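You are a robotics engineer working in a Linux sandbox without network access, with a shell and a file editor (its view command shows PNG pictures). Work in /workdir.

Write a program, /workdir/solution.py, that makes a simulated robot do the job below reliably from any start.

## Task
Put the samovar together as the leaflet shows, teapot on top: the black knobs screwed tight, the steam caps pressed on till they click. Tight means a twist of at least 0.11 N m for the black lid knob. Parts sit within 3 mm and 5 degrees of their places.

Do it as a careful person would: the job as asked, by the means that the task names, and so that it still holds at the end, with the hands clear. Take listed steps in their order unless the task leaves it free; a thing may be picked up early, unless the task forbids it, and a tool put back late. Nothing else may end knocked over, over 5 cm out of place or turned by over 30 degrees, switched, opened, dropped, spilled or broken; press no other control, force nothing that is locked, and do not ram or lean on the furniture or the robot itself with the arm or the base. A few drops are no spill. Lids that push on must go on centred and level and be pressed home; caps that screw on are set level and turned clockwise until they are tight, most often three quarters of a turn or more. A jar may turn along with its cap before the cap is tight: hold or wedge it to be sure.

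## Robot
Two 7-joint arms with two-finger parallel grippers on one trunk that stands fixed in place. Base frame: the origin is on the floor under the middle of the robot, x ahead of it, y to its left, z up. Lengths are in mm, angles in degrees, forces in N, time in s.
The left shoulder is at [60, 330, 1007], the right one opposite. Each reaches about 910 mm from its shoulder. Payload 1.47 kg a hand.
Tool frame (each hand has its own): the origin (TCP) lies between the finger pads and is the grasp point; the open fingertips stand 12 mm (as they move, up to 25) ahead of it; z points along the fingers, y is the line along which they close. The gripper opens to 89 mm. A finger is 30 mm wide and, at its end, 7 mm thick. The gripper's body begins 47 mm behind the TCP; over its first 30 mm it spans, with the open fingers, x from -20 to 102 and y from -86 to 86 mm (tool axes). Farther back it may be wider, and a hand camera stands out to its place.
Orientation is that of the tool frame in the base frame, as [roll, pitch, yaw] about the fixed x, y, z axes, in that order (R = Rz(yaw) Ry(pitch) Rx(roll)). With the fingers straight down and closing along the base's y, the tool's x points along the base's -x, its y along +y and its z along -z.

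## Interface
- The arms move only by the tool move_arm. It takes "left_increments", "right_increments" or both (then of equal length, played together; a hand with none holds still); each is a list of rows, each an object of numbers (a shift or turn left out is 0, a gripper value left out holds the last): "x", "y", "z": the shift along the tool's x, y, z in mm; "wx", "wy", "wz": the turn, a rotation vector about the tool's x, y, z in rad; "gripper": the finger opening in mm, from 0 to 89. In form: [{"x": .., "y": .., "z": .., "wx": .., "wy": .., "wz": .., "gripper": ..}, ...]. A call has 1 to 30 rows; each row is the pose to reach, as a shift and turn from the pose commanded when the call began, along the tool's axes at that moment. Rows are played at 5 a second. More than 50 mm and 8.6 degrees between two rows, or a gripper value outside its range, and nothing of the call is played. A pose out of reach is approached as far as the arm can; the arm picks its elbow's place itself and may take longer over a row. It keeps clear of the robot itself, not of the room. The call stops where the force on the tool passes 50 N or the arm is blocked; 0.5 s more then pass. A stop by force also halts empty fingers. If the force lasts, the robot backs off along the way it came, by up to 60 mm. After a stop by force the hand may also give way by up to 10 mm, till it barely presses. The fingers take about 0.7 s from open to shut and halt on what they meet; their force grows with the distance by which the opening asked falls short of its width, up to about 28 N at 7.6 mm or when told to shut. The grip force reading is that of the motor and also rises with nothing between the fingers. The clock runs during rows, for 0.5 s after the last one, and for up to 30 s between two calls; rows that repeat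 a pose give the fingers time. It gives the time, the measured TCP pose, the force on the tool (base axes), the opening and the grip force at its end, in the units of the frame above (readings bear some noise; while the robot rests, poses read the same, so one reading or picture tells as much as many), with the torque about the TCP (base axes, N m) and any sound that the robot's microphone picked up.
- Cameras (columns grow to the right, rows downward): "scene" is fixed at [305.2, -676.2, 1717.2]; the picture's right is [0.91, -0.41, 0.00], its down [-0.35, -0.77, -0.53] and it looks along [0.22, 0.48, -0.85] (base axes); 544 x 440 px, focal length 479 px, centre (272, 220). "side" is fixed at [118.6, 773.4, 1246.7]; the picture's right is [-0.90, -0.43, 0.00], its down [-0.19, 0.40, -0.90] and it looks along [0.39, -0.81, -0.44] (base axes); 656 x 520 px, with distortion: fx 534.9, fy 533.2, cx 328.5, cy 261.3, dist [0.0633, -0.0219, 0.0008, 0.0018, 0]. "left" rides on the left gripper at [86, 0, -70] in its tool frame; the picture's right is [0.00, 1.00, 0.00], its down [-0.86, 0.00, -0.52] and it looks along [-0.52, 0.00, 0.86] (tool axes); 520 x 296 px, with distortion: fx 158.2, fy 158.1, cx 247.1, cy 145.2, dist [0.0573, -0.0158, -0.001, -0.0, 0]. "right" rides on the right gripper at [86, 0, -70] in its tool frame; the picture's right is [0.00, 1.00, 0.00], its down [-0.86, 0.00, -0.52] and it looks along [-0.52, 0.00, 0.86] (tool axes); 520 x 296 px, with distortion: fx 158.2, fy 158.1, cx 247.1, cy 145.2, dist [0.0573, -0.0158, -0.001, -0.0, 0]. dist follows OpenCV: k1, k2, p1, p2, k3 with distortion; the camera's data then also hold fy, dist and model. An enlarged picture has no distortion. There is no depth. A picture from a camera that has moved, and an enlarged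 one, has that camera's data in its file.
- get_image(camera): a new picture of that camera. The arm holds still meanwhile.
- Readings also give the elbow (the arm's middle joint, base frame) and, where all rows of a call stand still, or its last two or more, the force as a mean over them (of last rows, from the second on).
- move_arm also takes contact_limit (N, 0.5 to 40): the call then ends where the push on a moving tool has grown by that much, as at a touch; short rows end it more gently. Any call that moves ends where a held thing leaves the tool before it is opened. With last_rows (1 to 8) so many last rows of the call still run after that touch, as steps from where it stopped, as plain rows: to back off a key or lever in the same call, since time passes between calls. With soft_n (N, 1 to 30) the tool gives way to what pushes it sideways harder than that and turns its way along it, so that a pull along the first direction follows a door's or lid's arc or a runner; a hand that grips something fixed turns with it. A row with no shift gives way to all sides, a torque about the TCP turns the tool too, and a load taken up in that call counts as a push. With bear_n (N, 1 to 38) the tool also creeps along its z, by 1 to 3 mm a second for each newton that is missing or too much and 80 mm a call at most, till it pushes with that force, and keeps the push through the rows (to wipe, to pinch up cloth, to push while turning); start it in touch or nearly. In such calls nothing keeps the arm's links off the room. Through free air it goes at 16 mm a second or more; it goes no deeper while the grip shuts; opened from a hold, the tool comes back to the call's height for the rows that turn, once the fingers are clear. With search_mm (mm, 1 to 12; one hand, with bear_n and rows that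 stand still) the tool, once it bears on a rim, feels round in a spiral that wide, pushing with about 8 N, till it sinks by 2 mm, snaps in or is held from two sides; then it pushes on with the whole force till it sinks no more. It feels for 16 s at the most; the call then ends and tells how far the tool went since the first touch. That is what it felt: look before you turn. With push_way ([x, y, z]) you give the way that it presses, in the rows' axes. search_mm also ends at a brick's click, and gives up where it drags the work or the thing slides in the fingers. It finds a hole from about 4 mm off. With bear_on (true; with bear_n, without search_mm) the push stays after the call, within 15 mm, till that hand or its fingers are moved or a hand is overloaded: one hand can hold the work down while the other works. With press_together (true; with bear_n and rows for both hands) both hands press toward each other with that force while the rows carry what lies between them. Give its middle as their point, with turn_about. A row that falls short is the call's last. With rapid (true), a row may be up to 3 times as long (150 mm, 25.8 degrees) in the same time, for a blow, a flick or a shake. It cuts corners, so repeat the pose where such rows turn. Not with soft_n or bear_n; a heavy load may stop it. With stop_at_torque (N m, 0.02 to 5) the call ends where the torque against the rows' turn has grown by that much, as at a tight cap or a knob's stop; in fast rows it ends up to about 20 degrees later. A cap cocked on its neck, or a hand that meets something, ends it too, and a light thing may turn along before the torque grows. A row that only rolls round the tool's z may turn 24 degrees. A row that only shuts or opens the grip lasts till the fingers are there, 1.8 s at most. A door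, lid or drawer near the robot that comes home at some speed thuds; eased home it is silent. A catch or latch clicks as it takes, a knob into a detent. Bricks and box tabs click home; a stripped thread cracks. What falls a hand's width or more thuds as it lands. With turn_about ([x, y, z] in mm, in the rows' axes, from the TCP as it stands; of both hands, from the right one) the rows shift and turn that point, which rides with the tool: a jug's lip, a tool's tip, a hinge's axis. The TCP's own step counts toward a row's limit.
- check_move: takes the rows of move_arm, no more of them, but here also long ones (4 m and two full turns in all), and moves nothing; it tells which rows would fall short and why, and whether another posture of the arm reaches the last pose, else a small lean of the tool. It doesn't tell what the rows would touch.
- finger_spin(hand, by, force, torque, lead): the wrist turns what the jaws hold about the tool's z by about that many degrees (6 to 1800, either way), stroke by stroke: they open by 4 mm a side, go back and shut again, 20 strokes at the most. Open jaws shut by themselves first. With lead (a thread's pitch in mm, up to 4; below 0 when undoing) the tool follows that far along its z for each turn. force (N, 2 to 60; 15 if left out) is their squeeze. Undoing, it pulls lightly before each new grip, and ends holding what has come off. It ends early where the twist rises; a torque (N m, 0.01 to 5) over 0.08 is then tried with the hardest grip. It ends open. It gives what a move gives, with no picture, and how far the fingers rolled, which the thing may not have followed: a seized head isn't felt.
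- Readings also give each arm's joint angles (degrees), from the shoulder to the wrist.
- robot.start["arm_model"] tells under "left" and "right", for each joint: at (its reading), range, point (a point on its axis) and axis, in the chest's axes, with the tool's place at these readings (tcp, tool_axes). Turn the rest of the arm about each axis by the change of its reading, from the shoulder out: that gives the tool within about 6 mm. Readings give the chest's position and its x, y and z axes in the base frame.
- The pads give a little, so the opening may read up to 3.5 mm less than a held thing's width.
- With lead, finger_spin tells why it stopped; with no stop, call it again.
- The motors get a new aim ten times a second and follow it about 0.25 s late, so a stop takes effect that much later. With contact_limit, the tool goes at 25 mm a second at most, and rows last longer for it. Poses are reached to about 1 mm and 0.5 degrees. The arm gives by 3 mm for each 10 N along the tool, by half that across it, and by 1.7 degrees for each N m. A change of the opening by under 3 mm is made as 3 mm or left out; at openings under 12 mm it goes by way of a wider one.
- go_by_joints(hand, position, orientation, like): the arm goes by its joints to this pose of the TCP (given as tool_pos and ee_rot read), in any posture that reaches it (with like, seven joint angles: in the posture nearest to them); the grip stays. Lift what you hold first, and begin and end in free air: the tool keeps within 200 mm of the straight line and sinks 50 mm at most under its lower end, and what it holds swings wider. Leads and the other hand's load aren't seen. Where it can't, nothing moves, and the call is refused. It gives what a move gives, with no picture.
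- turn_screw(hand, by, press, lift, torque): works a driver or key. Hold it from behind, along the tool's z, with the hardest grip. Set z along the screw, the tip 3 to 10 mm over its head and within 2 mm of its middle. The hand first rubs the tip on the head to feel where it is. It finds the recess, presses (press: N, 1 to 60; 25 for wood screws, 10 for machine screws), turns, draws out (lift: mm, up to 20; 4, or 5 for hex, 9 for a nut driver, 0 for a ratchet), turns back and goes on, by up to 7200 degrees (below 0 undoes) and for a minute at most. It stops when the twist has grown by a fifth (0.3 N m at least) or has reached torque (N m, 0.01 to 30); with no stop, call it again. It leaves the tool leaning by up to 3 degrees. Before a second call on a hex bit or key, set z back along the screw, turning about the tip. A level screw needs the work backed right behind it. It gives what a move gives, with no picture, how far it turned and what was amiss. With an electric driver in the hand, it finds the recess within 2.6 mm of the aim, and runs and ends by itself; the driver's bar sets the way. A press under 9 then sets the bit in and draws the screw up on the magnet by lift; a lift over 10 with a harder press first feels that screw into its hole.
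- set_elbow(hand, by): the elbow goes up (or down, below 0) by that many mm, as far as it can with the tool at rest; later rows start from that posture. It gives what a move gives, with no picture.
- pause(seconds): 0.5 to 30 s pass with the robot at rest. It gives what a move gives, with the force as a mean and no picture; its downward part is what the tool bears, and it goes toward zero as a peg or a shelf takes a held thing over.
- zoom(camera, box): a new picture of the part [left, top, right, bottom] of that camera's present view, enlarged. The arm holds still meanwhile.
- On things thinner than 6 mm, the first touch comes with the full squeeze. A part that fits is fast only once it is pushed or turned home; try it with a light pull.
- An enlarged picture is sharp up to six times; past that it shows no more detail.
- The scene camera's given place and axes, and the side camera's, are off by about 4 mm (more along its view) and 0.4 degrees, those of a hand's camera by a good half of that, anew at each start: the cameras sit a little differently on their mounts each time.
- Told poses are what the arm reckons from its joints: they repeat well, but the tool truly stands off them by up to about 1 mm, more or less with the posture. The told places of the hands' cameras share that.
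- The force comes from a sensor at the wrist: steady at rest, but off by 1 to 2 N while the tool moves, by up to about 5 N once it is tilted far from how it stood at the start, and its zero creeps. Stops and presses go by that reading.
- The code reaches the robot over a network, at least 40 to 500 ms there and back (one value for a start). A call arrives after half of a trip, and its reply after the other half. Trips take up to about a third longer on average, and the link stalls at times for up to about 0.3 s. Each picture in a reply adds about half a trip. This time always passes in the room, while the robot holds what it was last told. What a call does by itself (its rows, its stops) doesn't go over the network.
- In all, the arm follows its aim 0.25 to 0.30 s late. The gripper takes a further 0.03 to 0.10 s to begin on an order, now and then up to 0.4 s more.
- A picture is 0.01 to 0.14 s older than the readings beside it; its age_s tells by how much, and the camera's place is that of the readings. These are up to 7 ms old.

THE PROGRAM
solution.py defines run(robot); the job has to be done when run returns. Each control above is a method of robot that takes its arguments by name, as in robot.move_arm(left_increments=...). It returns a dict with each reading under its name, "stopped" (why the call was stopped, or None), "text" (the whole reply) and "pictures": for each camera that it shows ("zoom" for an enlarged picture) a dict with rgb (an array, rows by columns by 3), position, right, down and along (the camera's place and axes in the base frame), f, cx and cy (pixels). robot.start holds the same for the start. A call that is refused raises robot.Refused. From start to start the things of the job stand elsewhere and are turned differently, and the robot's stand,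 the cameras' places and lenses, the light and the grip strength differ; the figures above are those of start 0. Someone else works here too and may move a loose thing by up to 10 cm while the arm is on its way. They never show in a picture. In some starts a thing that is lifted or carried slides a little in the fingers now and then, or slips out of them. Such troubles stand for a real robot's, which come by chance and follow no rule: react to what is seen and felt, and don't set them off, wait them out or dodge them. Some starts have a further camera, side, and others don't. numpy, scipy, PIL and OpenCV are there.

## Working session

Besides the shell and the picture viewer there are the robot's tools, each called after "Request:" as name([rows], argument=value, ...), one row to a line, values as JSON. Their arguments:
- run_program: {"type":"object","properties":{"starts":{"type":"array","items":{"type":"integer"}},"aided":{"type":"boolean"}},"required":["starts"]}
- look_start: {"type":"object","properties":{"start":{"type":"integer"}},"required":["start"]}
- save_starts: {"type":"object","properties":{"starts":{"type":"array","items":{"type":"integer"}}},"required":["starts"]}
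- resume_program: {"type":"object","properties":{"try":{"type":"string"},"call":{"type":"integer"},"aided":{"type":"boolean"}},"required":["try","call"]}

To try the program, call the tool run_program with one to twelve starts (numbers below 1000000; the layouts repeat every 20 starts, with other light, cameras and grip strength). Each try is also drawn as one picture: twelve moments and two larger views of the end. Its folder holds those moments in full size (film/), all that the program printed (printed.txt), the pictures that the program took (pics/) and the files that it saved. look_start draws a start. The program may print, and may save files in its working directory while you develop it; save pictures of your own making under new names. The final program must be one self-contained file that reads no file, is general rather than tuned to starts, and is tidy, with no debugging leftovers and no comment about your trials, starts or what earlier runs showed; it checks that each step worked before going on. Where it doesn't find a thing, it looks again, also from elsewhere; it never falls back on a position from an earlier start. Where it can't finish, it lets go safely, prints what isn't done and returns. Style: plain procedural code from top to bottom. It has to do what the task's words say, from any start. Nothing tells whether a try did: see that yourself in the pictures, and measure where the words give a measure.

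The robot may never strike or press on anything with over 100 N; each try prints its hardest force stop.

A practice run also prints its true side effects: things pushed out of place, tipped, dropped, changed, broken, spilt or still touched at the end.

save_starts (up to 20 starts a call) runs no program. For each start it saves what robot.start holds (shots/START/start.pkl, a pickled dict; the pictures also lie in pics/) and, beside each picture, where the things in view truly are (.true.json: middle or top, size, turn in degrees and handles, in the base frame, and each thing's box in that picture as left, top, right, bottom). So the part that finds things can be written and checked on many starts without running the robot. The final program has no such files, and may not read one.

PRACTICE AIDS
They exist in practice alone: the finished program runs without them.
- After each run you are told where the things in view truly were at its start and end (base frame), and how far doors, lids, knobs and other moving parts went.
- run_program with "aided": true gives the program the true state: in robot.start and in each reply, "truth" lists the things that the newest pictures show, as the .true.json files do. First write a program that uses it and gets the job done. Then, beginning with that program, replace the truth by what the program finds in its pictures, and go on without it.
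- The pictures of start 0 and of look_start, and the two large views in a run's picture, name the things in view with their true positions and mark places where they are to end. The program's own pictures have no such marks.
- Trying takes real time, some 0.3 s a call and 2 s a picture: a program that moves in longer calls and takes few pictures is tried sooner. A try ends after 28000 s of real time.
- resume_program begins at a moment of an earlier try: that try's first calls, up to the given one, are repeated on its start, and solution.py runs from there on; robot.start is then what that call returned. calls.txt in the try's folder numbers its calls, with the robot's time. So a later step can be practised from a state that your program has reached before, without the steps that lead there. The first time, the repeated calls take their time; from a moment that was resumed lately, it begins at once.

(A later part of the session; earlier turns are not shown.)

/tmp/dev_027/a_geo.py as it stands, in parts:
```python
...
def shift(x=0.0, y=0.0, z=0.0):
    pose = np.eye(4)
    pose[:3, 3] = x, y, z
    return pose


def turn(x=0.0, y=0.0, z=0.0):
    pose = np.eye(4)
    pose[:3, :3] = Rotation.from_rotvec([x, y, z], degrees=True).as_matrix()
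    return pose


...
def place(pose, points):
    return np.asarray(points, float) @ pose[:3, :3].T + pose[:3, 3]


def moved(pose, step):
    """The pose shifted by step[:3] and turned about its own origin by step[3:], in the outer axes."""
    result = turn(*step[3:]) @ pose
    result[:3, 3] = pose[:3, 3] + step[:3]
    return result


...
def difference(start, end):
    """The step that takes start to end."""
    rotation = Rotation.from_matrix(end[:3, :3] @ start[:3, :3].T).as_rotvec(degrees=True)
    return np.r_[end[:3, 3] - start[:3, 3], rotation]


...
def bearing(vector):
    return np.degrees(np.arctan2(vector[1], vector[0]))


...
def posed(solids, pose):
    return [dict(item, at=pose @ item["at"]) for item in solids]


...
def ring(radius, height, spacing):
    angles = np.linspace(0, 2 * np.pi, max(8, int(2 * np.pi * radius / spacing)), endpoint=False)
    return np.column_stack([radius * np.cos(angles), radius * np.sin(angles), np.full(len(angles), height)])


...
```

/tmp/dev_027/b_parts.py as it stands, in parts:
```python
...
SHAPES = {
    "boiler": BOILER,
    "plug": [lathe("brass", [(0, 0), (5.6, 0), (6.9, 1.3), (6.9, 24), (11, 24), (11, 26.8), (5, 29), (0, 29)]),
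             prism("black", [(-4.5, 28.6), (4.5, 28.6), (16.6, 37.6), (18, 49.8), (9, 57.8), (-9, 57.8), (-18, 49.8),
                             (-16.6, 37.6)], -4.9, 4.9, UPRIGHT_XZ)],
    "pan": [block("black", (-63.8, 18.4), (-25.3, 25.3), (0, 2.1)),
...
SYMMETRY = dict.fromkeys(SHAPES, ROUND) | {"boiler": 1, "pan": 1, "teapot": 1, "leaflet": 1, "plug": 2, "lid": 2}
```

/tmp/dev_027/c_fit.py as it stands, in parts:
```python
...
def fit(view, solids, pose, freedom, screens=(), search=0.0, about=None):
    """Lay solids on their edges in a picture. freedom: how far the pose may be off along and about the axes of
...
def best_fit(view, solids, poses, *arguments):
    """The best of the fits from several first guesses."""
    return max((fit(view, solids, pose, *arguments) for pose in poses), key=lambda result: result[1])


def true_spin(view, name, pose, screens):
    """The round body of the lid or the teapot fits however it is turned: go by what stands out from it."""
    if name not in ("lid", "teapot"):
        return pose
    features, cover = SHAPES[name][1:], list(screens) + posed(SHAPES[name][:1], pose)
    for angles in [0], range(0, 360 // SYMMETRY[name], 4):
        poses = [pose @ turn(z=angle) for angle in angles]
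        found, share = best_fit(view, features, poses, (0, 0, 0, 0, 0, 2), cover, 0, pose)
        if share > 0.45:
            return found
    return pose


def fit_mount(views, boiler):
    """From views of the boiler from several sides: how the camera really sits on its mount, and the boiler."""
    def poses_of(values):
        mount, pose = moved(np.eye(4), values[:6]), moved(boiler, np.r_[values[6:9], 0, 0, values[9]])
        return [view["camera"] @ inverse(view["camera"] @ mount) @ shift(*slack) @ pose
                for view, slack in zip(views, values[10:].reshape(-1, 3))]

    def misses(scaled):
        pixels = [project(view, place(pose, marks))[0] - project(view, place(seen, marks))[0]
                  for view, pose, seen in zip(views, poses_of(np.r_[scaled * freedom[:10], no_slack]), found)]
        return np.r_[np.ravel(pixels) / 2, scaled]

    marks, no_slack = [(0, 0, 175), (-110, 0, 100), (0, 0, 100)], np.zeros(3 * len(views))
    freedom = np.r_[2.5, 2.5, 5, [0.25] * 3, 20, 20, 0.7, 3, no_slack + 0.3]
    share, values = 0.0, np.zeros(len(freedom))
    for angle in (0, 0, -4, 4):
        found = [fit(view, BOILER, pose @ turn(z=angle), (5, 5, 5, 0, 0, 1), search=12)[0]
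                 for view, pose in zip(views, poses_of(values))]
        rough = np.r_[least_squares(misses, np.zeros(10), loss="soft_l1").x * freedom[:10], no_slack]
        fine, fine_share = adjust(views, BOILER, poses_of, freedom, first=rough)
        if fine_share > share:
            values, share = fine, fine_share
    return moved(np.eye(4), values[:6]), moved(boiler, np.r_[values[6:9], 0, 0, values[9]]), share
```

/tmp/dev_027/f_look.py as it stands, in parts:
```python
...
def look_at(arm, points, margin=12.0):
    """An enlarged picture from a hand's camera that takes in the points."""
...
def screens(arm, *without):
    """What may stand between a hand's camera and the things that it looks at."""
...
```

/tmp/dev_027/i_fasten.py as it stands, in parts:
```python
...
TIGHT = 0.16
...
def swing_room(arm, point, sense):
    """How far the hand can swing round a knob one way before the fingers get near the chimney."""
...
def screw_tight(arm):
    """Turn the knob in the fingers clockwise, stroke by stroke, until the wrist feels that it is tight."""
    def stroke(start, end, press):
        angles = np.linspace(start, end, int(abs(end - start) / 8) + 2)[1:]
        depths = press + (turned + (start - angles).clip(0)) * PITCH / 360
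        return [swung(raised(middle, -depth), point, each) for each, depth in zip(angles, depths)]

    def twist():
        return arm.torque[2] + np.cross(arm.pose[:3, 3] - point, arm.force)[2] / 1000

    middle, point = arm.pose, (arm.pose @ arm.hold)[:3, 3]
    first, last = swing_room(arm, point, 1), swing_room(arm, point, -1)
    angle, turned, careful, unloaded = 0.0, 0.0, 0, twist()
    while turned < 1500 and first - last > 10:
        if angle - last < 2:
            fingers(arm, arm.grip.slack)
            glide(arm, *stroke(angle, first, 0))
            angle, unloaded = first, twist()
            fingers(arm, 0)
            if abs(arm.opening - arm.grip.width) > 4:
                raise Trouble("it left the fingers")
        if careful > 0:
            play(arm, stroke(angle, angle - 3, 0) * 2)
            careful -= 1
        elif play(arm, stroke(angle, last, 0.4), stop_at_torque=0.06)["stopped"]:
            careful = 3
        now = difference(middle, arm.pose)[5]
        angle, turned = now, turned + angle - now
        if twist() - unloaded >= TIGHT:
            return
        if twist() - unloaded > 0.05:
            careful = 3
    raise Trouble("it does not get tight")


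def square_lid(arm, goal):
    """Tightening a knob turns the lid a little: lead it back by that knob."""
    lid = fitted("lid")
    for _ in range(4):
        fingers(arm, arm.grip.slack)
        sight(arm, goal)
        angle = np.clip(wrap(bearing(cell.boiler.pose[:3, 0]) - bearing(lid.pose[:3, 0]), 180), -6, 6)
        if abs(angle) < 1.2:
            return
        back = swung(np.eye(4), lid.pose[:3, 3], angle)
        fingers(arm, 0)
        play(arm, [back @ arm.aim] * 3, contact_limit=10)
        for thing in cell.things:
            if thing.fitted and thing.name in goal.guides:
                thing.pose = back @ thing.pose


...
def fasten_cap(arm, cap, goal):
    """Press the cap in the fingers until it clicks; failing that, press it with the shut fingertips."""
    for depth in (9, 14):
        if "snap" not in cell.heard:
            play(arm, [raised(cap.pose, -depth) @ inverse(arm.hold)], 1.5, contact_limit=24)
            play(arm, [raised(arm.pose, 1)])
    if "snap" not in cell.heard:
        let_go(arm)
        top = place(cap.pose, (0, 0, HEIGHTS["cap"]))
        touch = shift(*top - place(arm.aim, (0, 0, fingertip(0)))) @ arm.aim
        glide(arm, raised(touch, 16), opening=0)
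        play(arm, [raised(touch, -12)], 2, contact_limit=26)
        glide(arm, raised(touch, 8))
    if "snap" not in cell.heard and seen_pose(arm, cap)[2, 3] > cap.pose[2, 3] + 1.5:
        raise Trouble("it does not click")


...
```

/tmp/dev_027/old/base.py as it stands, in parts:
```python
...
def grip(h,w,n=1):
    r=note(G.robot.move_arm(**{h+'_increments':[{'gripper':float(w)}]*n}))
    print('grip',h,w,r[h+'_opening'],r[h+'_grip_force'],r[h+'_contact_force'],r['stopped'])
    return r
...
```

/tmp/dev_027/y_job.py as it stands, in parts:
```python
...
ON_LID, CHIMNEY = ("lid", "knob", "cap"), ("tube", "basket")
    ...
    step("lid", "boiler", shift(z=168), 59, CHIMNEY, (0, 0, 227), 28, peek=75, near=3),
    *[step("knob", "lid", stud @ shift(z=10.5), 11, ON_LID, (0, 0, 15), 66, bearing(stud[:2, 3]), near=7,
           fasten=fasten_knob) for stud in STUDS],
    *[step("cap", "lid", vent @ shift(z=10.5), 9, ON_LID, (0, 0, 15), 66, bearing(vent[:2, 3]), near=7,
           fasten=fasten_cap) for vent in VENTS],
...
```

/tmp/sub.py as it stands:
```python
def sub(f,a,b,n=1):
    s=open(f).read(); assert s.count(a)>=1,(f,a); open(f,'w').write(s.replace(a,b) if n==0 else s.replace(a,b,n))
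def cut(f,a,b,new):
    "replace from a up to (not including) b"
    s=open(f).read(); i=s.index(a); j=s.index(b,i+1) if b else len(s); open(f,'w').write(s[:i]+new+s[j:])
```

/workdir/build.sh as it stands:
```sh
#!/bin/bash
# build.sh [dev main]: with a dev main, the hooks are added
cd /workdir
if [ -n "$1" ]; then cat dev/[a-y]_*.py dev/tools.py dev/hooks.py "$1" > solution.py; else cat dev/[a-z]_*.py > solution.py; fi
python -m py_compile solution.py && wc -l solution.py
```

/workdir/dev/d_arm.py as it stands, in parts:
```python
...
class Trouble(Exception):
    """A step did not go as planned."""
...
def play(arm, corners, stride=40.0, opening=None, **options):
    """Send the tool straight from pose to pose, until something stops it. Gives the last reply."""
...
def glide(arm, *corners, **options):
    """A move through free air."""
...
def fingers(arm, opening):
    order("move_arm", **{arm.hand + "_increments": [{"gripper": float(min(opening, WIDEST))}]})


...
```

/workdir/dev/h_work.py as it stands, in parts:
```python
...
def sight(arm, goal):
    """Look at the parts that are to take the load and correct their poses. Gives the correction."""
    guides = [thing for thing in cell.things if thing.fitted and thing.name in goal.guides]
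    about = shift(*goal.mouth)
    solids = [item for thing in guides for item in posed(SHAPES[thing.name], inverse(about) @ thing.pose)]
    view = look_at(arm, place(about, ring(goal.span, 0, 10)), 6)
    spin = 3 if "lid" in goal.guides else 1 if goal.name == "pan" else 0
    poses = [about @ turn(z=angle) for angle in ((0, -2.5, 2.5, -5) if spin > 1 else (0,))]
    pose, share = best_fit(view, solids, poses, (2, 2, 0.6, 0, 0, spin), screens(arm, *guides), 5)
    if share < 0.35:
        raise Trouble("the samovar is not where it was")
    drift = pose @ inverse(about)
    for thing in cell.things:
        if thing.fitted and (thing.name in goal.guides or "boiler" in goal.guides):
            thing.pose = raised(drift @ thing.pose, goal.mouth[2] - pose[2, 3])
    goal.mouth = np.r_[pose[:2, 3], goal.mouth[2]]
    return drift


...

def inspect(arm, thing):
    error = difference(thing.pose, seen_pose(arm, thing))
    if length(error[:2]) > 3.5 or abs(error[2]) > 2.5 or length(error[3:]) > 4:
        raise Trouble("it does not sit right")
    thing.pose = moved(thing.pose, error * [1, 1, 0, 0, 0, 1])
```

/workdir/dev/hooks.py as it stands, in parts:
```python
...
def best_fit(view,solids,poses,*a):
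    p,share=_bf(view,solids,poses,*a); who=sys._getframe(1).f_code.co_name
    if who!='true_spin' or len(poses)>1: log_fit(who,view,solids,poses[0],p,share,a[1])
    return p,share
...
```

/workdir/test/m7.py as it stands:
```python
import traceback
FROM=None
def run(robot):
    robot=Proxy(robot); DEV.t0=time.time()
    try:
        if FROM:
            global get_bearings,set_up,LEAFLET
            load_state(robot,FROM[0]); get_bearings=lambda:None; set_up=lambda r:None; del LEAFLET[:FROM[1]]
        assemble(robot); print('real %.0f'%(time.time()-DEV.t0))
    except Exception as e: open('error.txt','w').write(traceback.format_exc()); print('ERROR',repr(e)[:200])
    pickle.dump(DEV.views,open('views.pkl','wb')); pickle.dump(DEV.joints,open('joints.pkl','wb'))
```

```bash
cd /workdir && cp -r dev /tmp/dev_029 && cat /tmp/sub.py && python - <<'EOF'
exec(open('/tmp/sub.py').read())
cut('dev/c_fit.py','def true_spin(','def fit_mount(','''def fit_spin(view, solids, pose, screens, angles):
    """The first of the solids is round and fits however it is turned: go by the others, which stand out from it.
    Gives the pose, or None where they cannot be made out at about any of the angles."""
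    poses, cover = [pose @ turn(z=angle) for angle in angles], screens + posed(solids[:1], pose)
    found, share = best_fit(view, solids[1:], poses, (0, 0, 0, 0, 0, 2), cover, 0, pose)
    return found if share > 0.45 else None


def true_spin(view, name, pose, screens):
    """Make sure of how the lid or the teapot is turned."""
    for angles in ([0], range(0, 360 // SYMMETRY[name], 4)) if name in ("lid", "teapot") else ():
        found = fit_spin(view, SHAPES[name], pose, screens, angles)
        if found is not None:
            return found
    return pose


''')
sub('dev/h_work.py','''    view = look_at(arm, place(about, ring(goal.span, 0, 10)), 6)
    spin = 3 if "lid" in goal.guides else 1 if goal.name == "pan" else 0
    poses = [about @ turn(z=angle) for angle in ((0, -2.5, 2.5, -5) if spin > 1 else (0,))]
    pose, share = best_fit(view, solids, poses, (2, 2, 0.6, 0, 0, spin), screens(arm, *guides), 5)
    if share < 0.35:
''','''    view, cover = look_at(arm, place(about, ring(goal.span, 0, 10)), 6), screens(arm, *guides)
    if "lid" in goal.guides:
        body, share = fit(view, solids[:1], about, (2, 2, 1.5, 0, 0, 0), cover + posed(solids[1:], about), 5)
        turned = fit_spin(view, solids, body, cover, (0, -2.5, 2.5, -5, 5))
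        pose = body if turned is None else turned
    else:
        pose, share = fit(view, solids, about, (2, 2, 0.6, 0, 0, float(goal.name == "pan")), cover, 5)
    if share < 0.35:
''',1)
sub('dev/h_work.py','''def inspect(arm, thing):
    error''','''def inspect(arm, thing):
    """Check a part in its seat and note where it came to rest; knobs and caps have no play on the lid."""
    error''',1)
sub('dev/h_work.py','''    thing.pose = moved(thing.pose, error * [1, 1, 0, 0, 0, 1])''','''    if thing.name not in ("knob", "cap"):
        thing.pose = moved(thing.pose, error * [1, 1, 0, 0, 0, 1])''',1)
sub('dev/y_job.py','''stud @ shift(z=10.5), 11, ON_LID, (0, 0, 15), 66, bearing(stud[:2, 3]), near=7,''','''stud @ shift(z=11.3), 10, ON_LID, (0, 0, 15), 66, bearing(stud[:2, 3]), near=6.2,''',1)
sub('dev/y_job.py','''vent @ shift(z=10.5), 9, ON_LID, (0, 0, 15), 66, bearing(vent[:2, 3]), near=7,''','''vent @ shift(z=11.3), 8, ON_LID, (0, 0, 15), 66, bearing(vent[:2, 3]), near=6.2,''',1)
sub('dev/i_fasten.py','cap.pose[2, 3] + 1.5','cap.pose[2, 3] + 0.7',1)
cut('dev/i_fasten.py','''    middle, point = arm.pose, (arm.pose @ arm.hold)[:3, 3]''','def square_lid','''    middle, point = arm.pose, (arm.pose @ arm.hold)[:3, 3]
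    first, last = swing_room(arm, point, 1), swing_room(arm, point, -1)
    angle, turned, careful, unloaded = 0.0, 0.0, 0, twist()
    while turned < 1500 and first - last > 10:
        if careful > 0:
            play(arm, stroke(angle, angle - 3, 0) * 2)
            careful -= 1
        elif play(arm, stroke(angle, last, 0.4), stop_at_torque=0.06)["stopped"]:
            careful = 3
        now, loaded = difference(middle, arm.pose)[5], twist()
        angle, turned = now, turned + angle - now
        if loaded - unloaded > 0.05:
            careful = 3
        if loaded - unloaded >= TIGHT or angle - last < 2:
            fingers(arm, arm.grip.slack)
            if loaded - max(unloaded, twist() - 0.02) >= TIGHT:
                return
            glide(arm, *stroke(angle, first, 0))
            angle, unloaded = first, twist()
            fingers(arm, 0)
            if abs(arm.opening - arm.grip.width) > 4:
                raise Trouble("it left the fingers")
    raise Trouble("it does not get tight")


''')
sub('dev/i_fasten.py','''until the wrist feels that it is tight."""''','''until the wrist feels that it is tight: against
    what it felt before the stroke, and against what it feels there once the fingers are open."""''',1)
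EOF
grep -n "true_spin" dev/[a-y]_*.py; sed -n 20,80p dev/i_fasten.py
```

```text
def sub(f,a,b,n=1):
    s=open(f).read(); assert s.count(a)>=1,(f,a); open(f,'w').write(s.replace(a,b) if n==0 else s.replace(a,b,n))
def cut(f,a,b,new):
    "replace from a up to (not including) b"
    s=open(f).read(); i=s.index(a); j=s.index(b,i+1) if b else len(s); open(f,'w').write(s[:i]+new+s[j:])
dev/c_fit.py:162:def true_spin(view, name, pose, screens):
dev/e_find.py:343:    return true_spin(views[0], name, pose, solids) if merit else None
dev/h_work.py:18:    pose = true_spin(view, thing.name, pose, cover)
dev/h_work.py:39:        arm.hold = inverse(arm.pose) @ true_spin(view, name, best, cover)
dev/h_work.py:193:    return true_spin(view, thing.name, pose, cover)


def screw_tight(arm):
    """Turn the knob in the fingers clockwise, stroke by stroke, until the wrist feels that it is tight: against
    what it felt before the stroke, and against what it feels there once the fingers are open."""
    def stroke(start, end, press):
        angles = np.linspace(start, end, int(abs(end - start) / 8) + 2)[1:]
        depths = press + (turned + (start - angles).clip(0)) * PITCH / 360
        return [swung(raised(middle, -depth), point, each) for each, depth in zip(angles, depths)]

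    def twist():
        return arm.torque[2] + np.cross(arm.pose[:3, 3] - point, arm.force)[2] / 1000

    middle, point = arm.pose, (arm.pose @ arm.hold)[:3, 3]
    first, last = swing_room(arm, point, 1), swing_room(arm, point, -1)
    angle, turned, careful, unloaded = 0.0, 0.0, 0, twist()
    while turned < 1500 and first - last > 10:
        if careful > 0:
            play(arm, stroke(angle, angle - 3, 0) * 2)
            careful -= 1
        elif play(arm, stroke(angle, last, 0.4), stop_at_torque=0.06)["stopped"]:
            careful = 3
        now, loaded = difference(middle, arm.pose)[5], twist()
        angle, turned = now, turned + angle - now
        if loaded - unloaded > 0.05:
            careful = 3
        if loaded - unloaded >= TIGHT or angle - last < 2:
            fingers(arm, arm.grip.slack)
            if loaded - max(unloaded, twist() - 0.02) >= TIGHT:
                return
            glide(arm, *stroke(angle, first, 0))
            angle, unloaded = first, twist()
            fingers(arm, 0)
            if abs(arm.opening - arm.grip.width) > 4:
                raise Trouble("it left the fingers")
    raise Trouble("it does not get tight")


def square_lid(arm, goal):
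    """Tightening a knob turns the lid a little: lead it back by that knob."""
    lid = fitted("lid")
    for _ in range(4):
        fingers(arm, arm.grip.slack)
        sight(arm, goal)
        angle = np.clip(wrap(bearing(cell.boiler.pose[:3, 0]) - bearing(lid.pose[:3, 0]), 180), -6, 6)
        if abs(angle) < 1.2:
            return
        back = swung(np.eye(4), lid.pose[:3, 3], angle)
        fingers(arm, 0)
        play(arm, [back @ arm.aim] * 3, contact_limit=10)
        for thing in cell.things:
            if thing.fitted and thing.name in goal.guides:
                thing.pose = back @ thing.pose


def fasten_knob(arm, knob, goal):
    screw_tight(arm)
    knob.fitted = True
    try:
        square_lid(arm, goal)
    finally:
```

```bash
cd /workdir && sed -i 's/if abs(angle) < 1.2:/if abs(angle) < 0.8:/' dev/i_fasten.py && sed -i "s/if who!='true_spin' or len(poses)>1/if who!='fit_spin' or len(poses)>1/" dev/hooks.py && sed -n 325,343p dev/e_find.py && cat test/m11.py && sed -i "s|^FROM=.*|FROM=('/workdir/runs/029_start94/state_5.pkl',5,10)|" test/m11.py && ./build.sh test/m11.py
```

```text
    views, centre = [view for view, _ in scenes], shift(*CLOUDS[name].mean(0))
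    freedom = (4, 4, 4, 6, 6, 0 if SYMMETRY[name] == ROUND else 6)
    for _ in range(2):
        values, share = adjust(views, SHAPES[name], lambda values: [
            pose @ centre @ moved(np.eye(4), values) @ inverse(centre)] * len(views), freedom, cover)
        pose = pose @ centre @ moved(np.eye(4), values) @ inverse(centre)
    total, count = agreement(scenes, name, pose, np.zeros((1, 3)))
    colour = total[0] / (count[0] + 15)
    return pose, (colour + share) * (colour > -0.1 and share > 0.5)


def find_aloft(name, views, goal, known):
    """A part's pose on or in the samovar, or None."""
    solids = [item for thing in known if thing.fitted for item in posed(SHAPES[thing.name], thing.pose)]
    scenes = [scene_aloft(view, name, solids, [thing for thing in known if not thing.fitted]) for view in views]
    poses = guesses_aloft(scenes, name, np.r_[cell.boiler.pose[:2, 3], max(goal.mouth[2], cell.table + 170)])
    poses += guesses_near(views, name, goal, solids)
    pose, merit = max((judge_aloft(scenes, name, pose, solids) for pose in poses), key=lambda each: each[1])
    return true_spin(views[0], name, pose, solids) if merit else None
import traceback
FROM=('/workdir/runs/023_start64/state_1.pkl',1,2)
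def run(robot):
    global get_bearings,set_up,LEAFLET
    robot=Proxy(robot); DEV.t0=time.time()
    try:
        load_state(robot,FROM[0]); get_bearings=lambda:None; set_up=lambda r:None; del LEAFLET[FROM[2]:]; del LEAFLET[:FROM[1]]
        assemble(robot); print('real %.0f'%(time.time()-DEV.t0))
    except Exception as e: open('error.txt','w').write(traceback.format_exc()); print('ERROR',repr(e)[:200])
    pickle.dump(DEV.views,open('views.pkl','wb')); pickle.dump(DEV.joints,open('joints.pkl','wb'))
2430 solution.py
```

Request:
resume_program(try="029_start94", call=208)

```text
start 94: the program ran to its end; ended at 1048 s after 281 calls; force stops 0; side effects: none; picture: runs/030_start94/film.png
truly, at the start (base frame, mm): ash pan middle [559.0, -353.0, 749.0], turned -172.0 degrees; samovar tap plug middle [398.0, -85.0, 769.0], turned 47.0 degrees; copper fire tube middle [724.0, -55.0, 812.0], turned 125.0 degrees; charcoal basket middle [555.0, 406.0, 796.0], turned -87.0 degrees; brass samovar lid middle [499.0, 160.0, 755.0], turned -178.0 degrees; brass teapot crown middle [651.0, 148.0, 765.0], turned 66.0 degrees; green teapot middle [414.0, -384.0, 771.0], turned -84.0 degrees; tea strainer middle [516.0, -444.0, 762.0], turned -91.0 degrees; green teapot lid middle [626.0, -256.0, 755.0], turned -93.0 degrees; black lid knob middle [383.0, 173.0, 753.0], turned -155.0 degrees; black lid knob middle [353.0, 318.0, 753.0], turned -108.0 degrees; copper steam cap middle [619.0, 350.0, 748.0], turned 94.0 degrees; copper steam cap middle [423.0, 349.0, 748.0], turned -124.0 degrees; brass samovar boiler middle [558.0, -60.0, 827.0], turned -90.0 degrees
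truly, at the end (base frame, mm): ash pan middle [595.0, -95.0, 762.0], turned -90.0 degrees; samovar tap plug middle [487.0, -60.0, 845.0], turned -90.0 degrees; copper fire tube middle [596.0, -60.0, 883.0], turned 106.0 degrees; charcoal basket middle [596.0, -59.0, 911.0], turned -169.0 degrees; brass samovar lid middle [596.0, -60.0, 923.0], turned -90.0 degrees; brass teapot crown middle [596.0, -60.0, 963.0], turned 28.0 degrees; green teapot middle [414.0, -384.0, 771.0], turned -84.0 degrees; tea strainer middle [516.0, -444.0, 762.0], turned -91.0 degrees; green teapot lid middle [467.0, -254.0, 755.0], turned -93.0 degrees; black lid knob middle [596.0, -108.0, 933.0], turned -171.0 degrees; black lid knob middle [596.0, -12.0, 933.0], turned -7.0 degrees; copper steam cap middle [548.0, -60.0, 927.0], turned -66.0 degrees; copper steam cap middle [644.0, -60.0, 927.0], turned 143.0 degrees
Trouble with the steam cap: it is not where it was
Done: the samovar is put together.
```

```bash
cd /workdir && grep "sight\|tight\|seen_pose\|contact_limit': [428]\|== state\|fit_spin" runs/030_start94/log.txt | cut -c1-165; ./build.sh test/m7.py
```

```text
  == state 0 at call 208
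  fit3 #221 sight knob share 0.84 d[ 0.46  0.36 -0.38  0.    0.    0.  ] -> [594.9 -60.4 923.5 | az 0.0 lean 0.0]
  fit4 #221 fit_spin knob share 0.66 d[0.   0.   0.   0.   0.   0.15] -> [594.9 -60.4 923.5 | az 0.1 lean 0.0]
    #225 t479 move_arm left n3 {'contact_limit': 4} p[594.5, -2.9, 959.9] F[0.1, 0.1, 0.5] T[0.0, 0.02, 0.0] o22.8 g27.5 stopped in row 3 (left hand): touch 
  tight after 59 calls [0.01 0.05 0.  ] [ 0.56 -0.11 -0.22]
  fit6 #288 sight knob share 0.83 d[-0.86  1.32 -0.16  0.    0.    0.  ] -> [594.1 -59.1 923.7 | az 0.0 lean 0.0]
  fit7 #288 fit_spin knob share 0.77 d[ 0.    0.    0.    0.    0.   -1.79] -> [594.1 -59.1 923.7 | az -1.8 lean 0.0]
  fit8 #292 sight knob share 0.82 d[-0.29  0.02 -0.32  0.    0.    0.  ] -> [593.8 -59.1 923.6 | az 0.0 lean 0.0]
  fit9 #292 fit_spin knob share 0.78 d[ 0.    0.    0.    0.    0.   -0.26] -> [593.8 -59.1 923.6 | az -0.3 lean 0.0]
  fit10 #295 seen_pose knob share 0.90 d[ 0.04 -0.73 -0.48 -0.11 -0.03 -0.  ] -> [593.7 -11.8 919.7 | az 90.1 lean 0.1]
  == state 1 at call 295
  fit13 #308 sight knob share 0.82 d[-0.21 -0.55 -1.49  0.    0.    0.  ] -> [593.6 -59.6 922.4 | az 0.0 lean 0.0]
  fit14 #308 fit_spin knob share 0.70 d[0.   0.   0.   0.   0.   0.01] -> [593.6 -59.6 922.4 | az 0.0 lean 0.0]
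    #312 t665 move_arm right n3 {'contact_limit': 4} p[594.4, -115.8, 963.4] F[0.4, 0.0, -1.7] T[-0.07, 0.06, -0.01] o22.8 g27.9 stopped in row 2 (right hand): touch
  tight after 55 calls [0.09 0.08 0.  ] [ 0.15 -0.61  0.61]
  fit16 #377 sight knob share 0.79 d[ 2.42 -0.34 -1.64  0.    0.    0.  ] -> [596.0 -60.0 922.2 | az 0.0 lean 0.0]
  fit17 #377 fit_spin knob share 0.78 d[ 0.    0.    0.    0.    0.   -1.91] -> [596.0 -60.0 922.2 | az -1.9 lean 0.0]
  fit18 #381 sight knob share 0.74 d[ 0.42  0.19 -1.79  0.    0.    0.  ] -> [596.4 -59.8 922.1 | az 0.0 lean 0.0]
  fit19 #381 fit_spin knob share 0.78 d[ 0.    0.    0.    0.    0.   -0.34] -> [596.4 -59.8 922.1 | az -0.3 lean 0.0]
  fit20 #384 seen_pose knob share 0.94 d[-0.14 -0.17 -1.85 -0.2  -0.16 -0.  ] -> [596.3 -107.9 918.3 | az -89.9 lean 0.3]
  == state 2 at call 384
  fit23 #397 sight cap share 0.92 d[-0.32  0.01 -0.49  0.    0.    0.  ] -> [596.1 -59.8 923.4 | az 0.0 lean 0.0]
  fit24 #397 fit_spin cap share 0.00 d[0. 0. 0. 0. 0. 0.] -> [596.1 -59.8 923.4 | az 0.0 lean 0.0]
    #401 t856 move_arm left n3 {'contact_limit': 4} p[642.5, -59.7, 952.4] F[0.2, -0.1, 0.8] T[0.06, 0.03, 0.02] o16.1 g28.3 stopped in row 3 (left hand): touch 
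    #404 t861 move_arm left n7 {'contact_limit': 24} p[642.6, -59.4, 951.2] F[-2.1, 2.6, 9.9] T[0.19, 0.05, 0.01] o16.1 g27.8  {'heard': 'snap'}
  fit26 #408 seen_pose cap share 0.72 d[-0.48 -0.07 -0.33 -0.03  0.05  0.  ] -> [643.6 -59.8 919.8 | az 0.1 lean 0.1]
  == state 3 at call 408
  fit32 #454 sight cap share 0.76 d[-0.14  0.29 -0.74  0.    0.    0.  ] -> [596.0 -59.5 923.1 | az 0.0 lean 0.0]
  fit33 #454 fit_spin cap share 0.71 d[ 0.   0.   0.   0.   0.  -0.1] -> [596.0 -59.5 923.1 | az -0.1 lean 0.0]
    #458 t987 move_arm left n3 {'contact_limit': 4} p[544.7, -59.5, 950.4] F[0.4, -0.3, 0.9] T[0.03, 0.01, 0.0] o16.1 g27.7 stopped in row 3 (left hand): touch 
    #461 t992 move_arm left n7 {'contact_limit': 24} p[545.4, -60.0, 948.8] F[-3.4, 3.8, 11.9] T[0.14, 0.06, 0.03] o16.1 g28.2  {'heard': 'snap'}
  fit35 #465 seen_pose cap share 0.78 d[ 0.24 -0.39 -0.55  0.06 -0.14 -0.  ] -> [548.2 -59.8 919.6 | az 180.0 lean 0.2]
  == state 4 at call 465
  fit38 #477 sight crown share 0.63 d[ 0.36  0.15 -0.32  0.    0.    0.  ] -> [596.3 -59.3 963.5 | az 0.0 lean 0.0]
    #482 t1033 move_arm left n5 {'contact_limit': 4} p[595.0, -58.7, 993.0] F[0.0, -0.5, 0.2] T[0.01, 0.0, -0.01] o84.3 g28.2 stopped in row 5 (left hand): touch 
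  fit40 #487 seen_pose crown share 0.92 d[-0.09 -0.35 -0.26 -0.09 -0.25 -0.  ] -> [596.2 -59.7 938.6 | az -30.0 lean 0.3]
2431 solution.py
```

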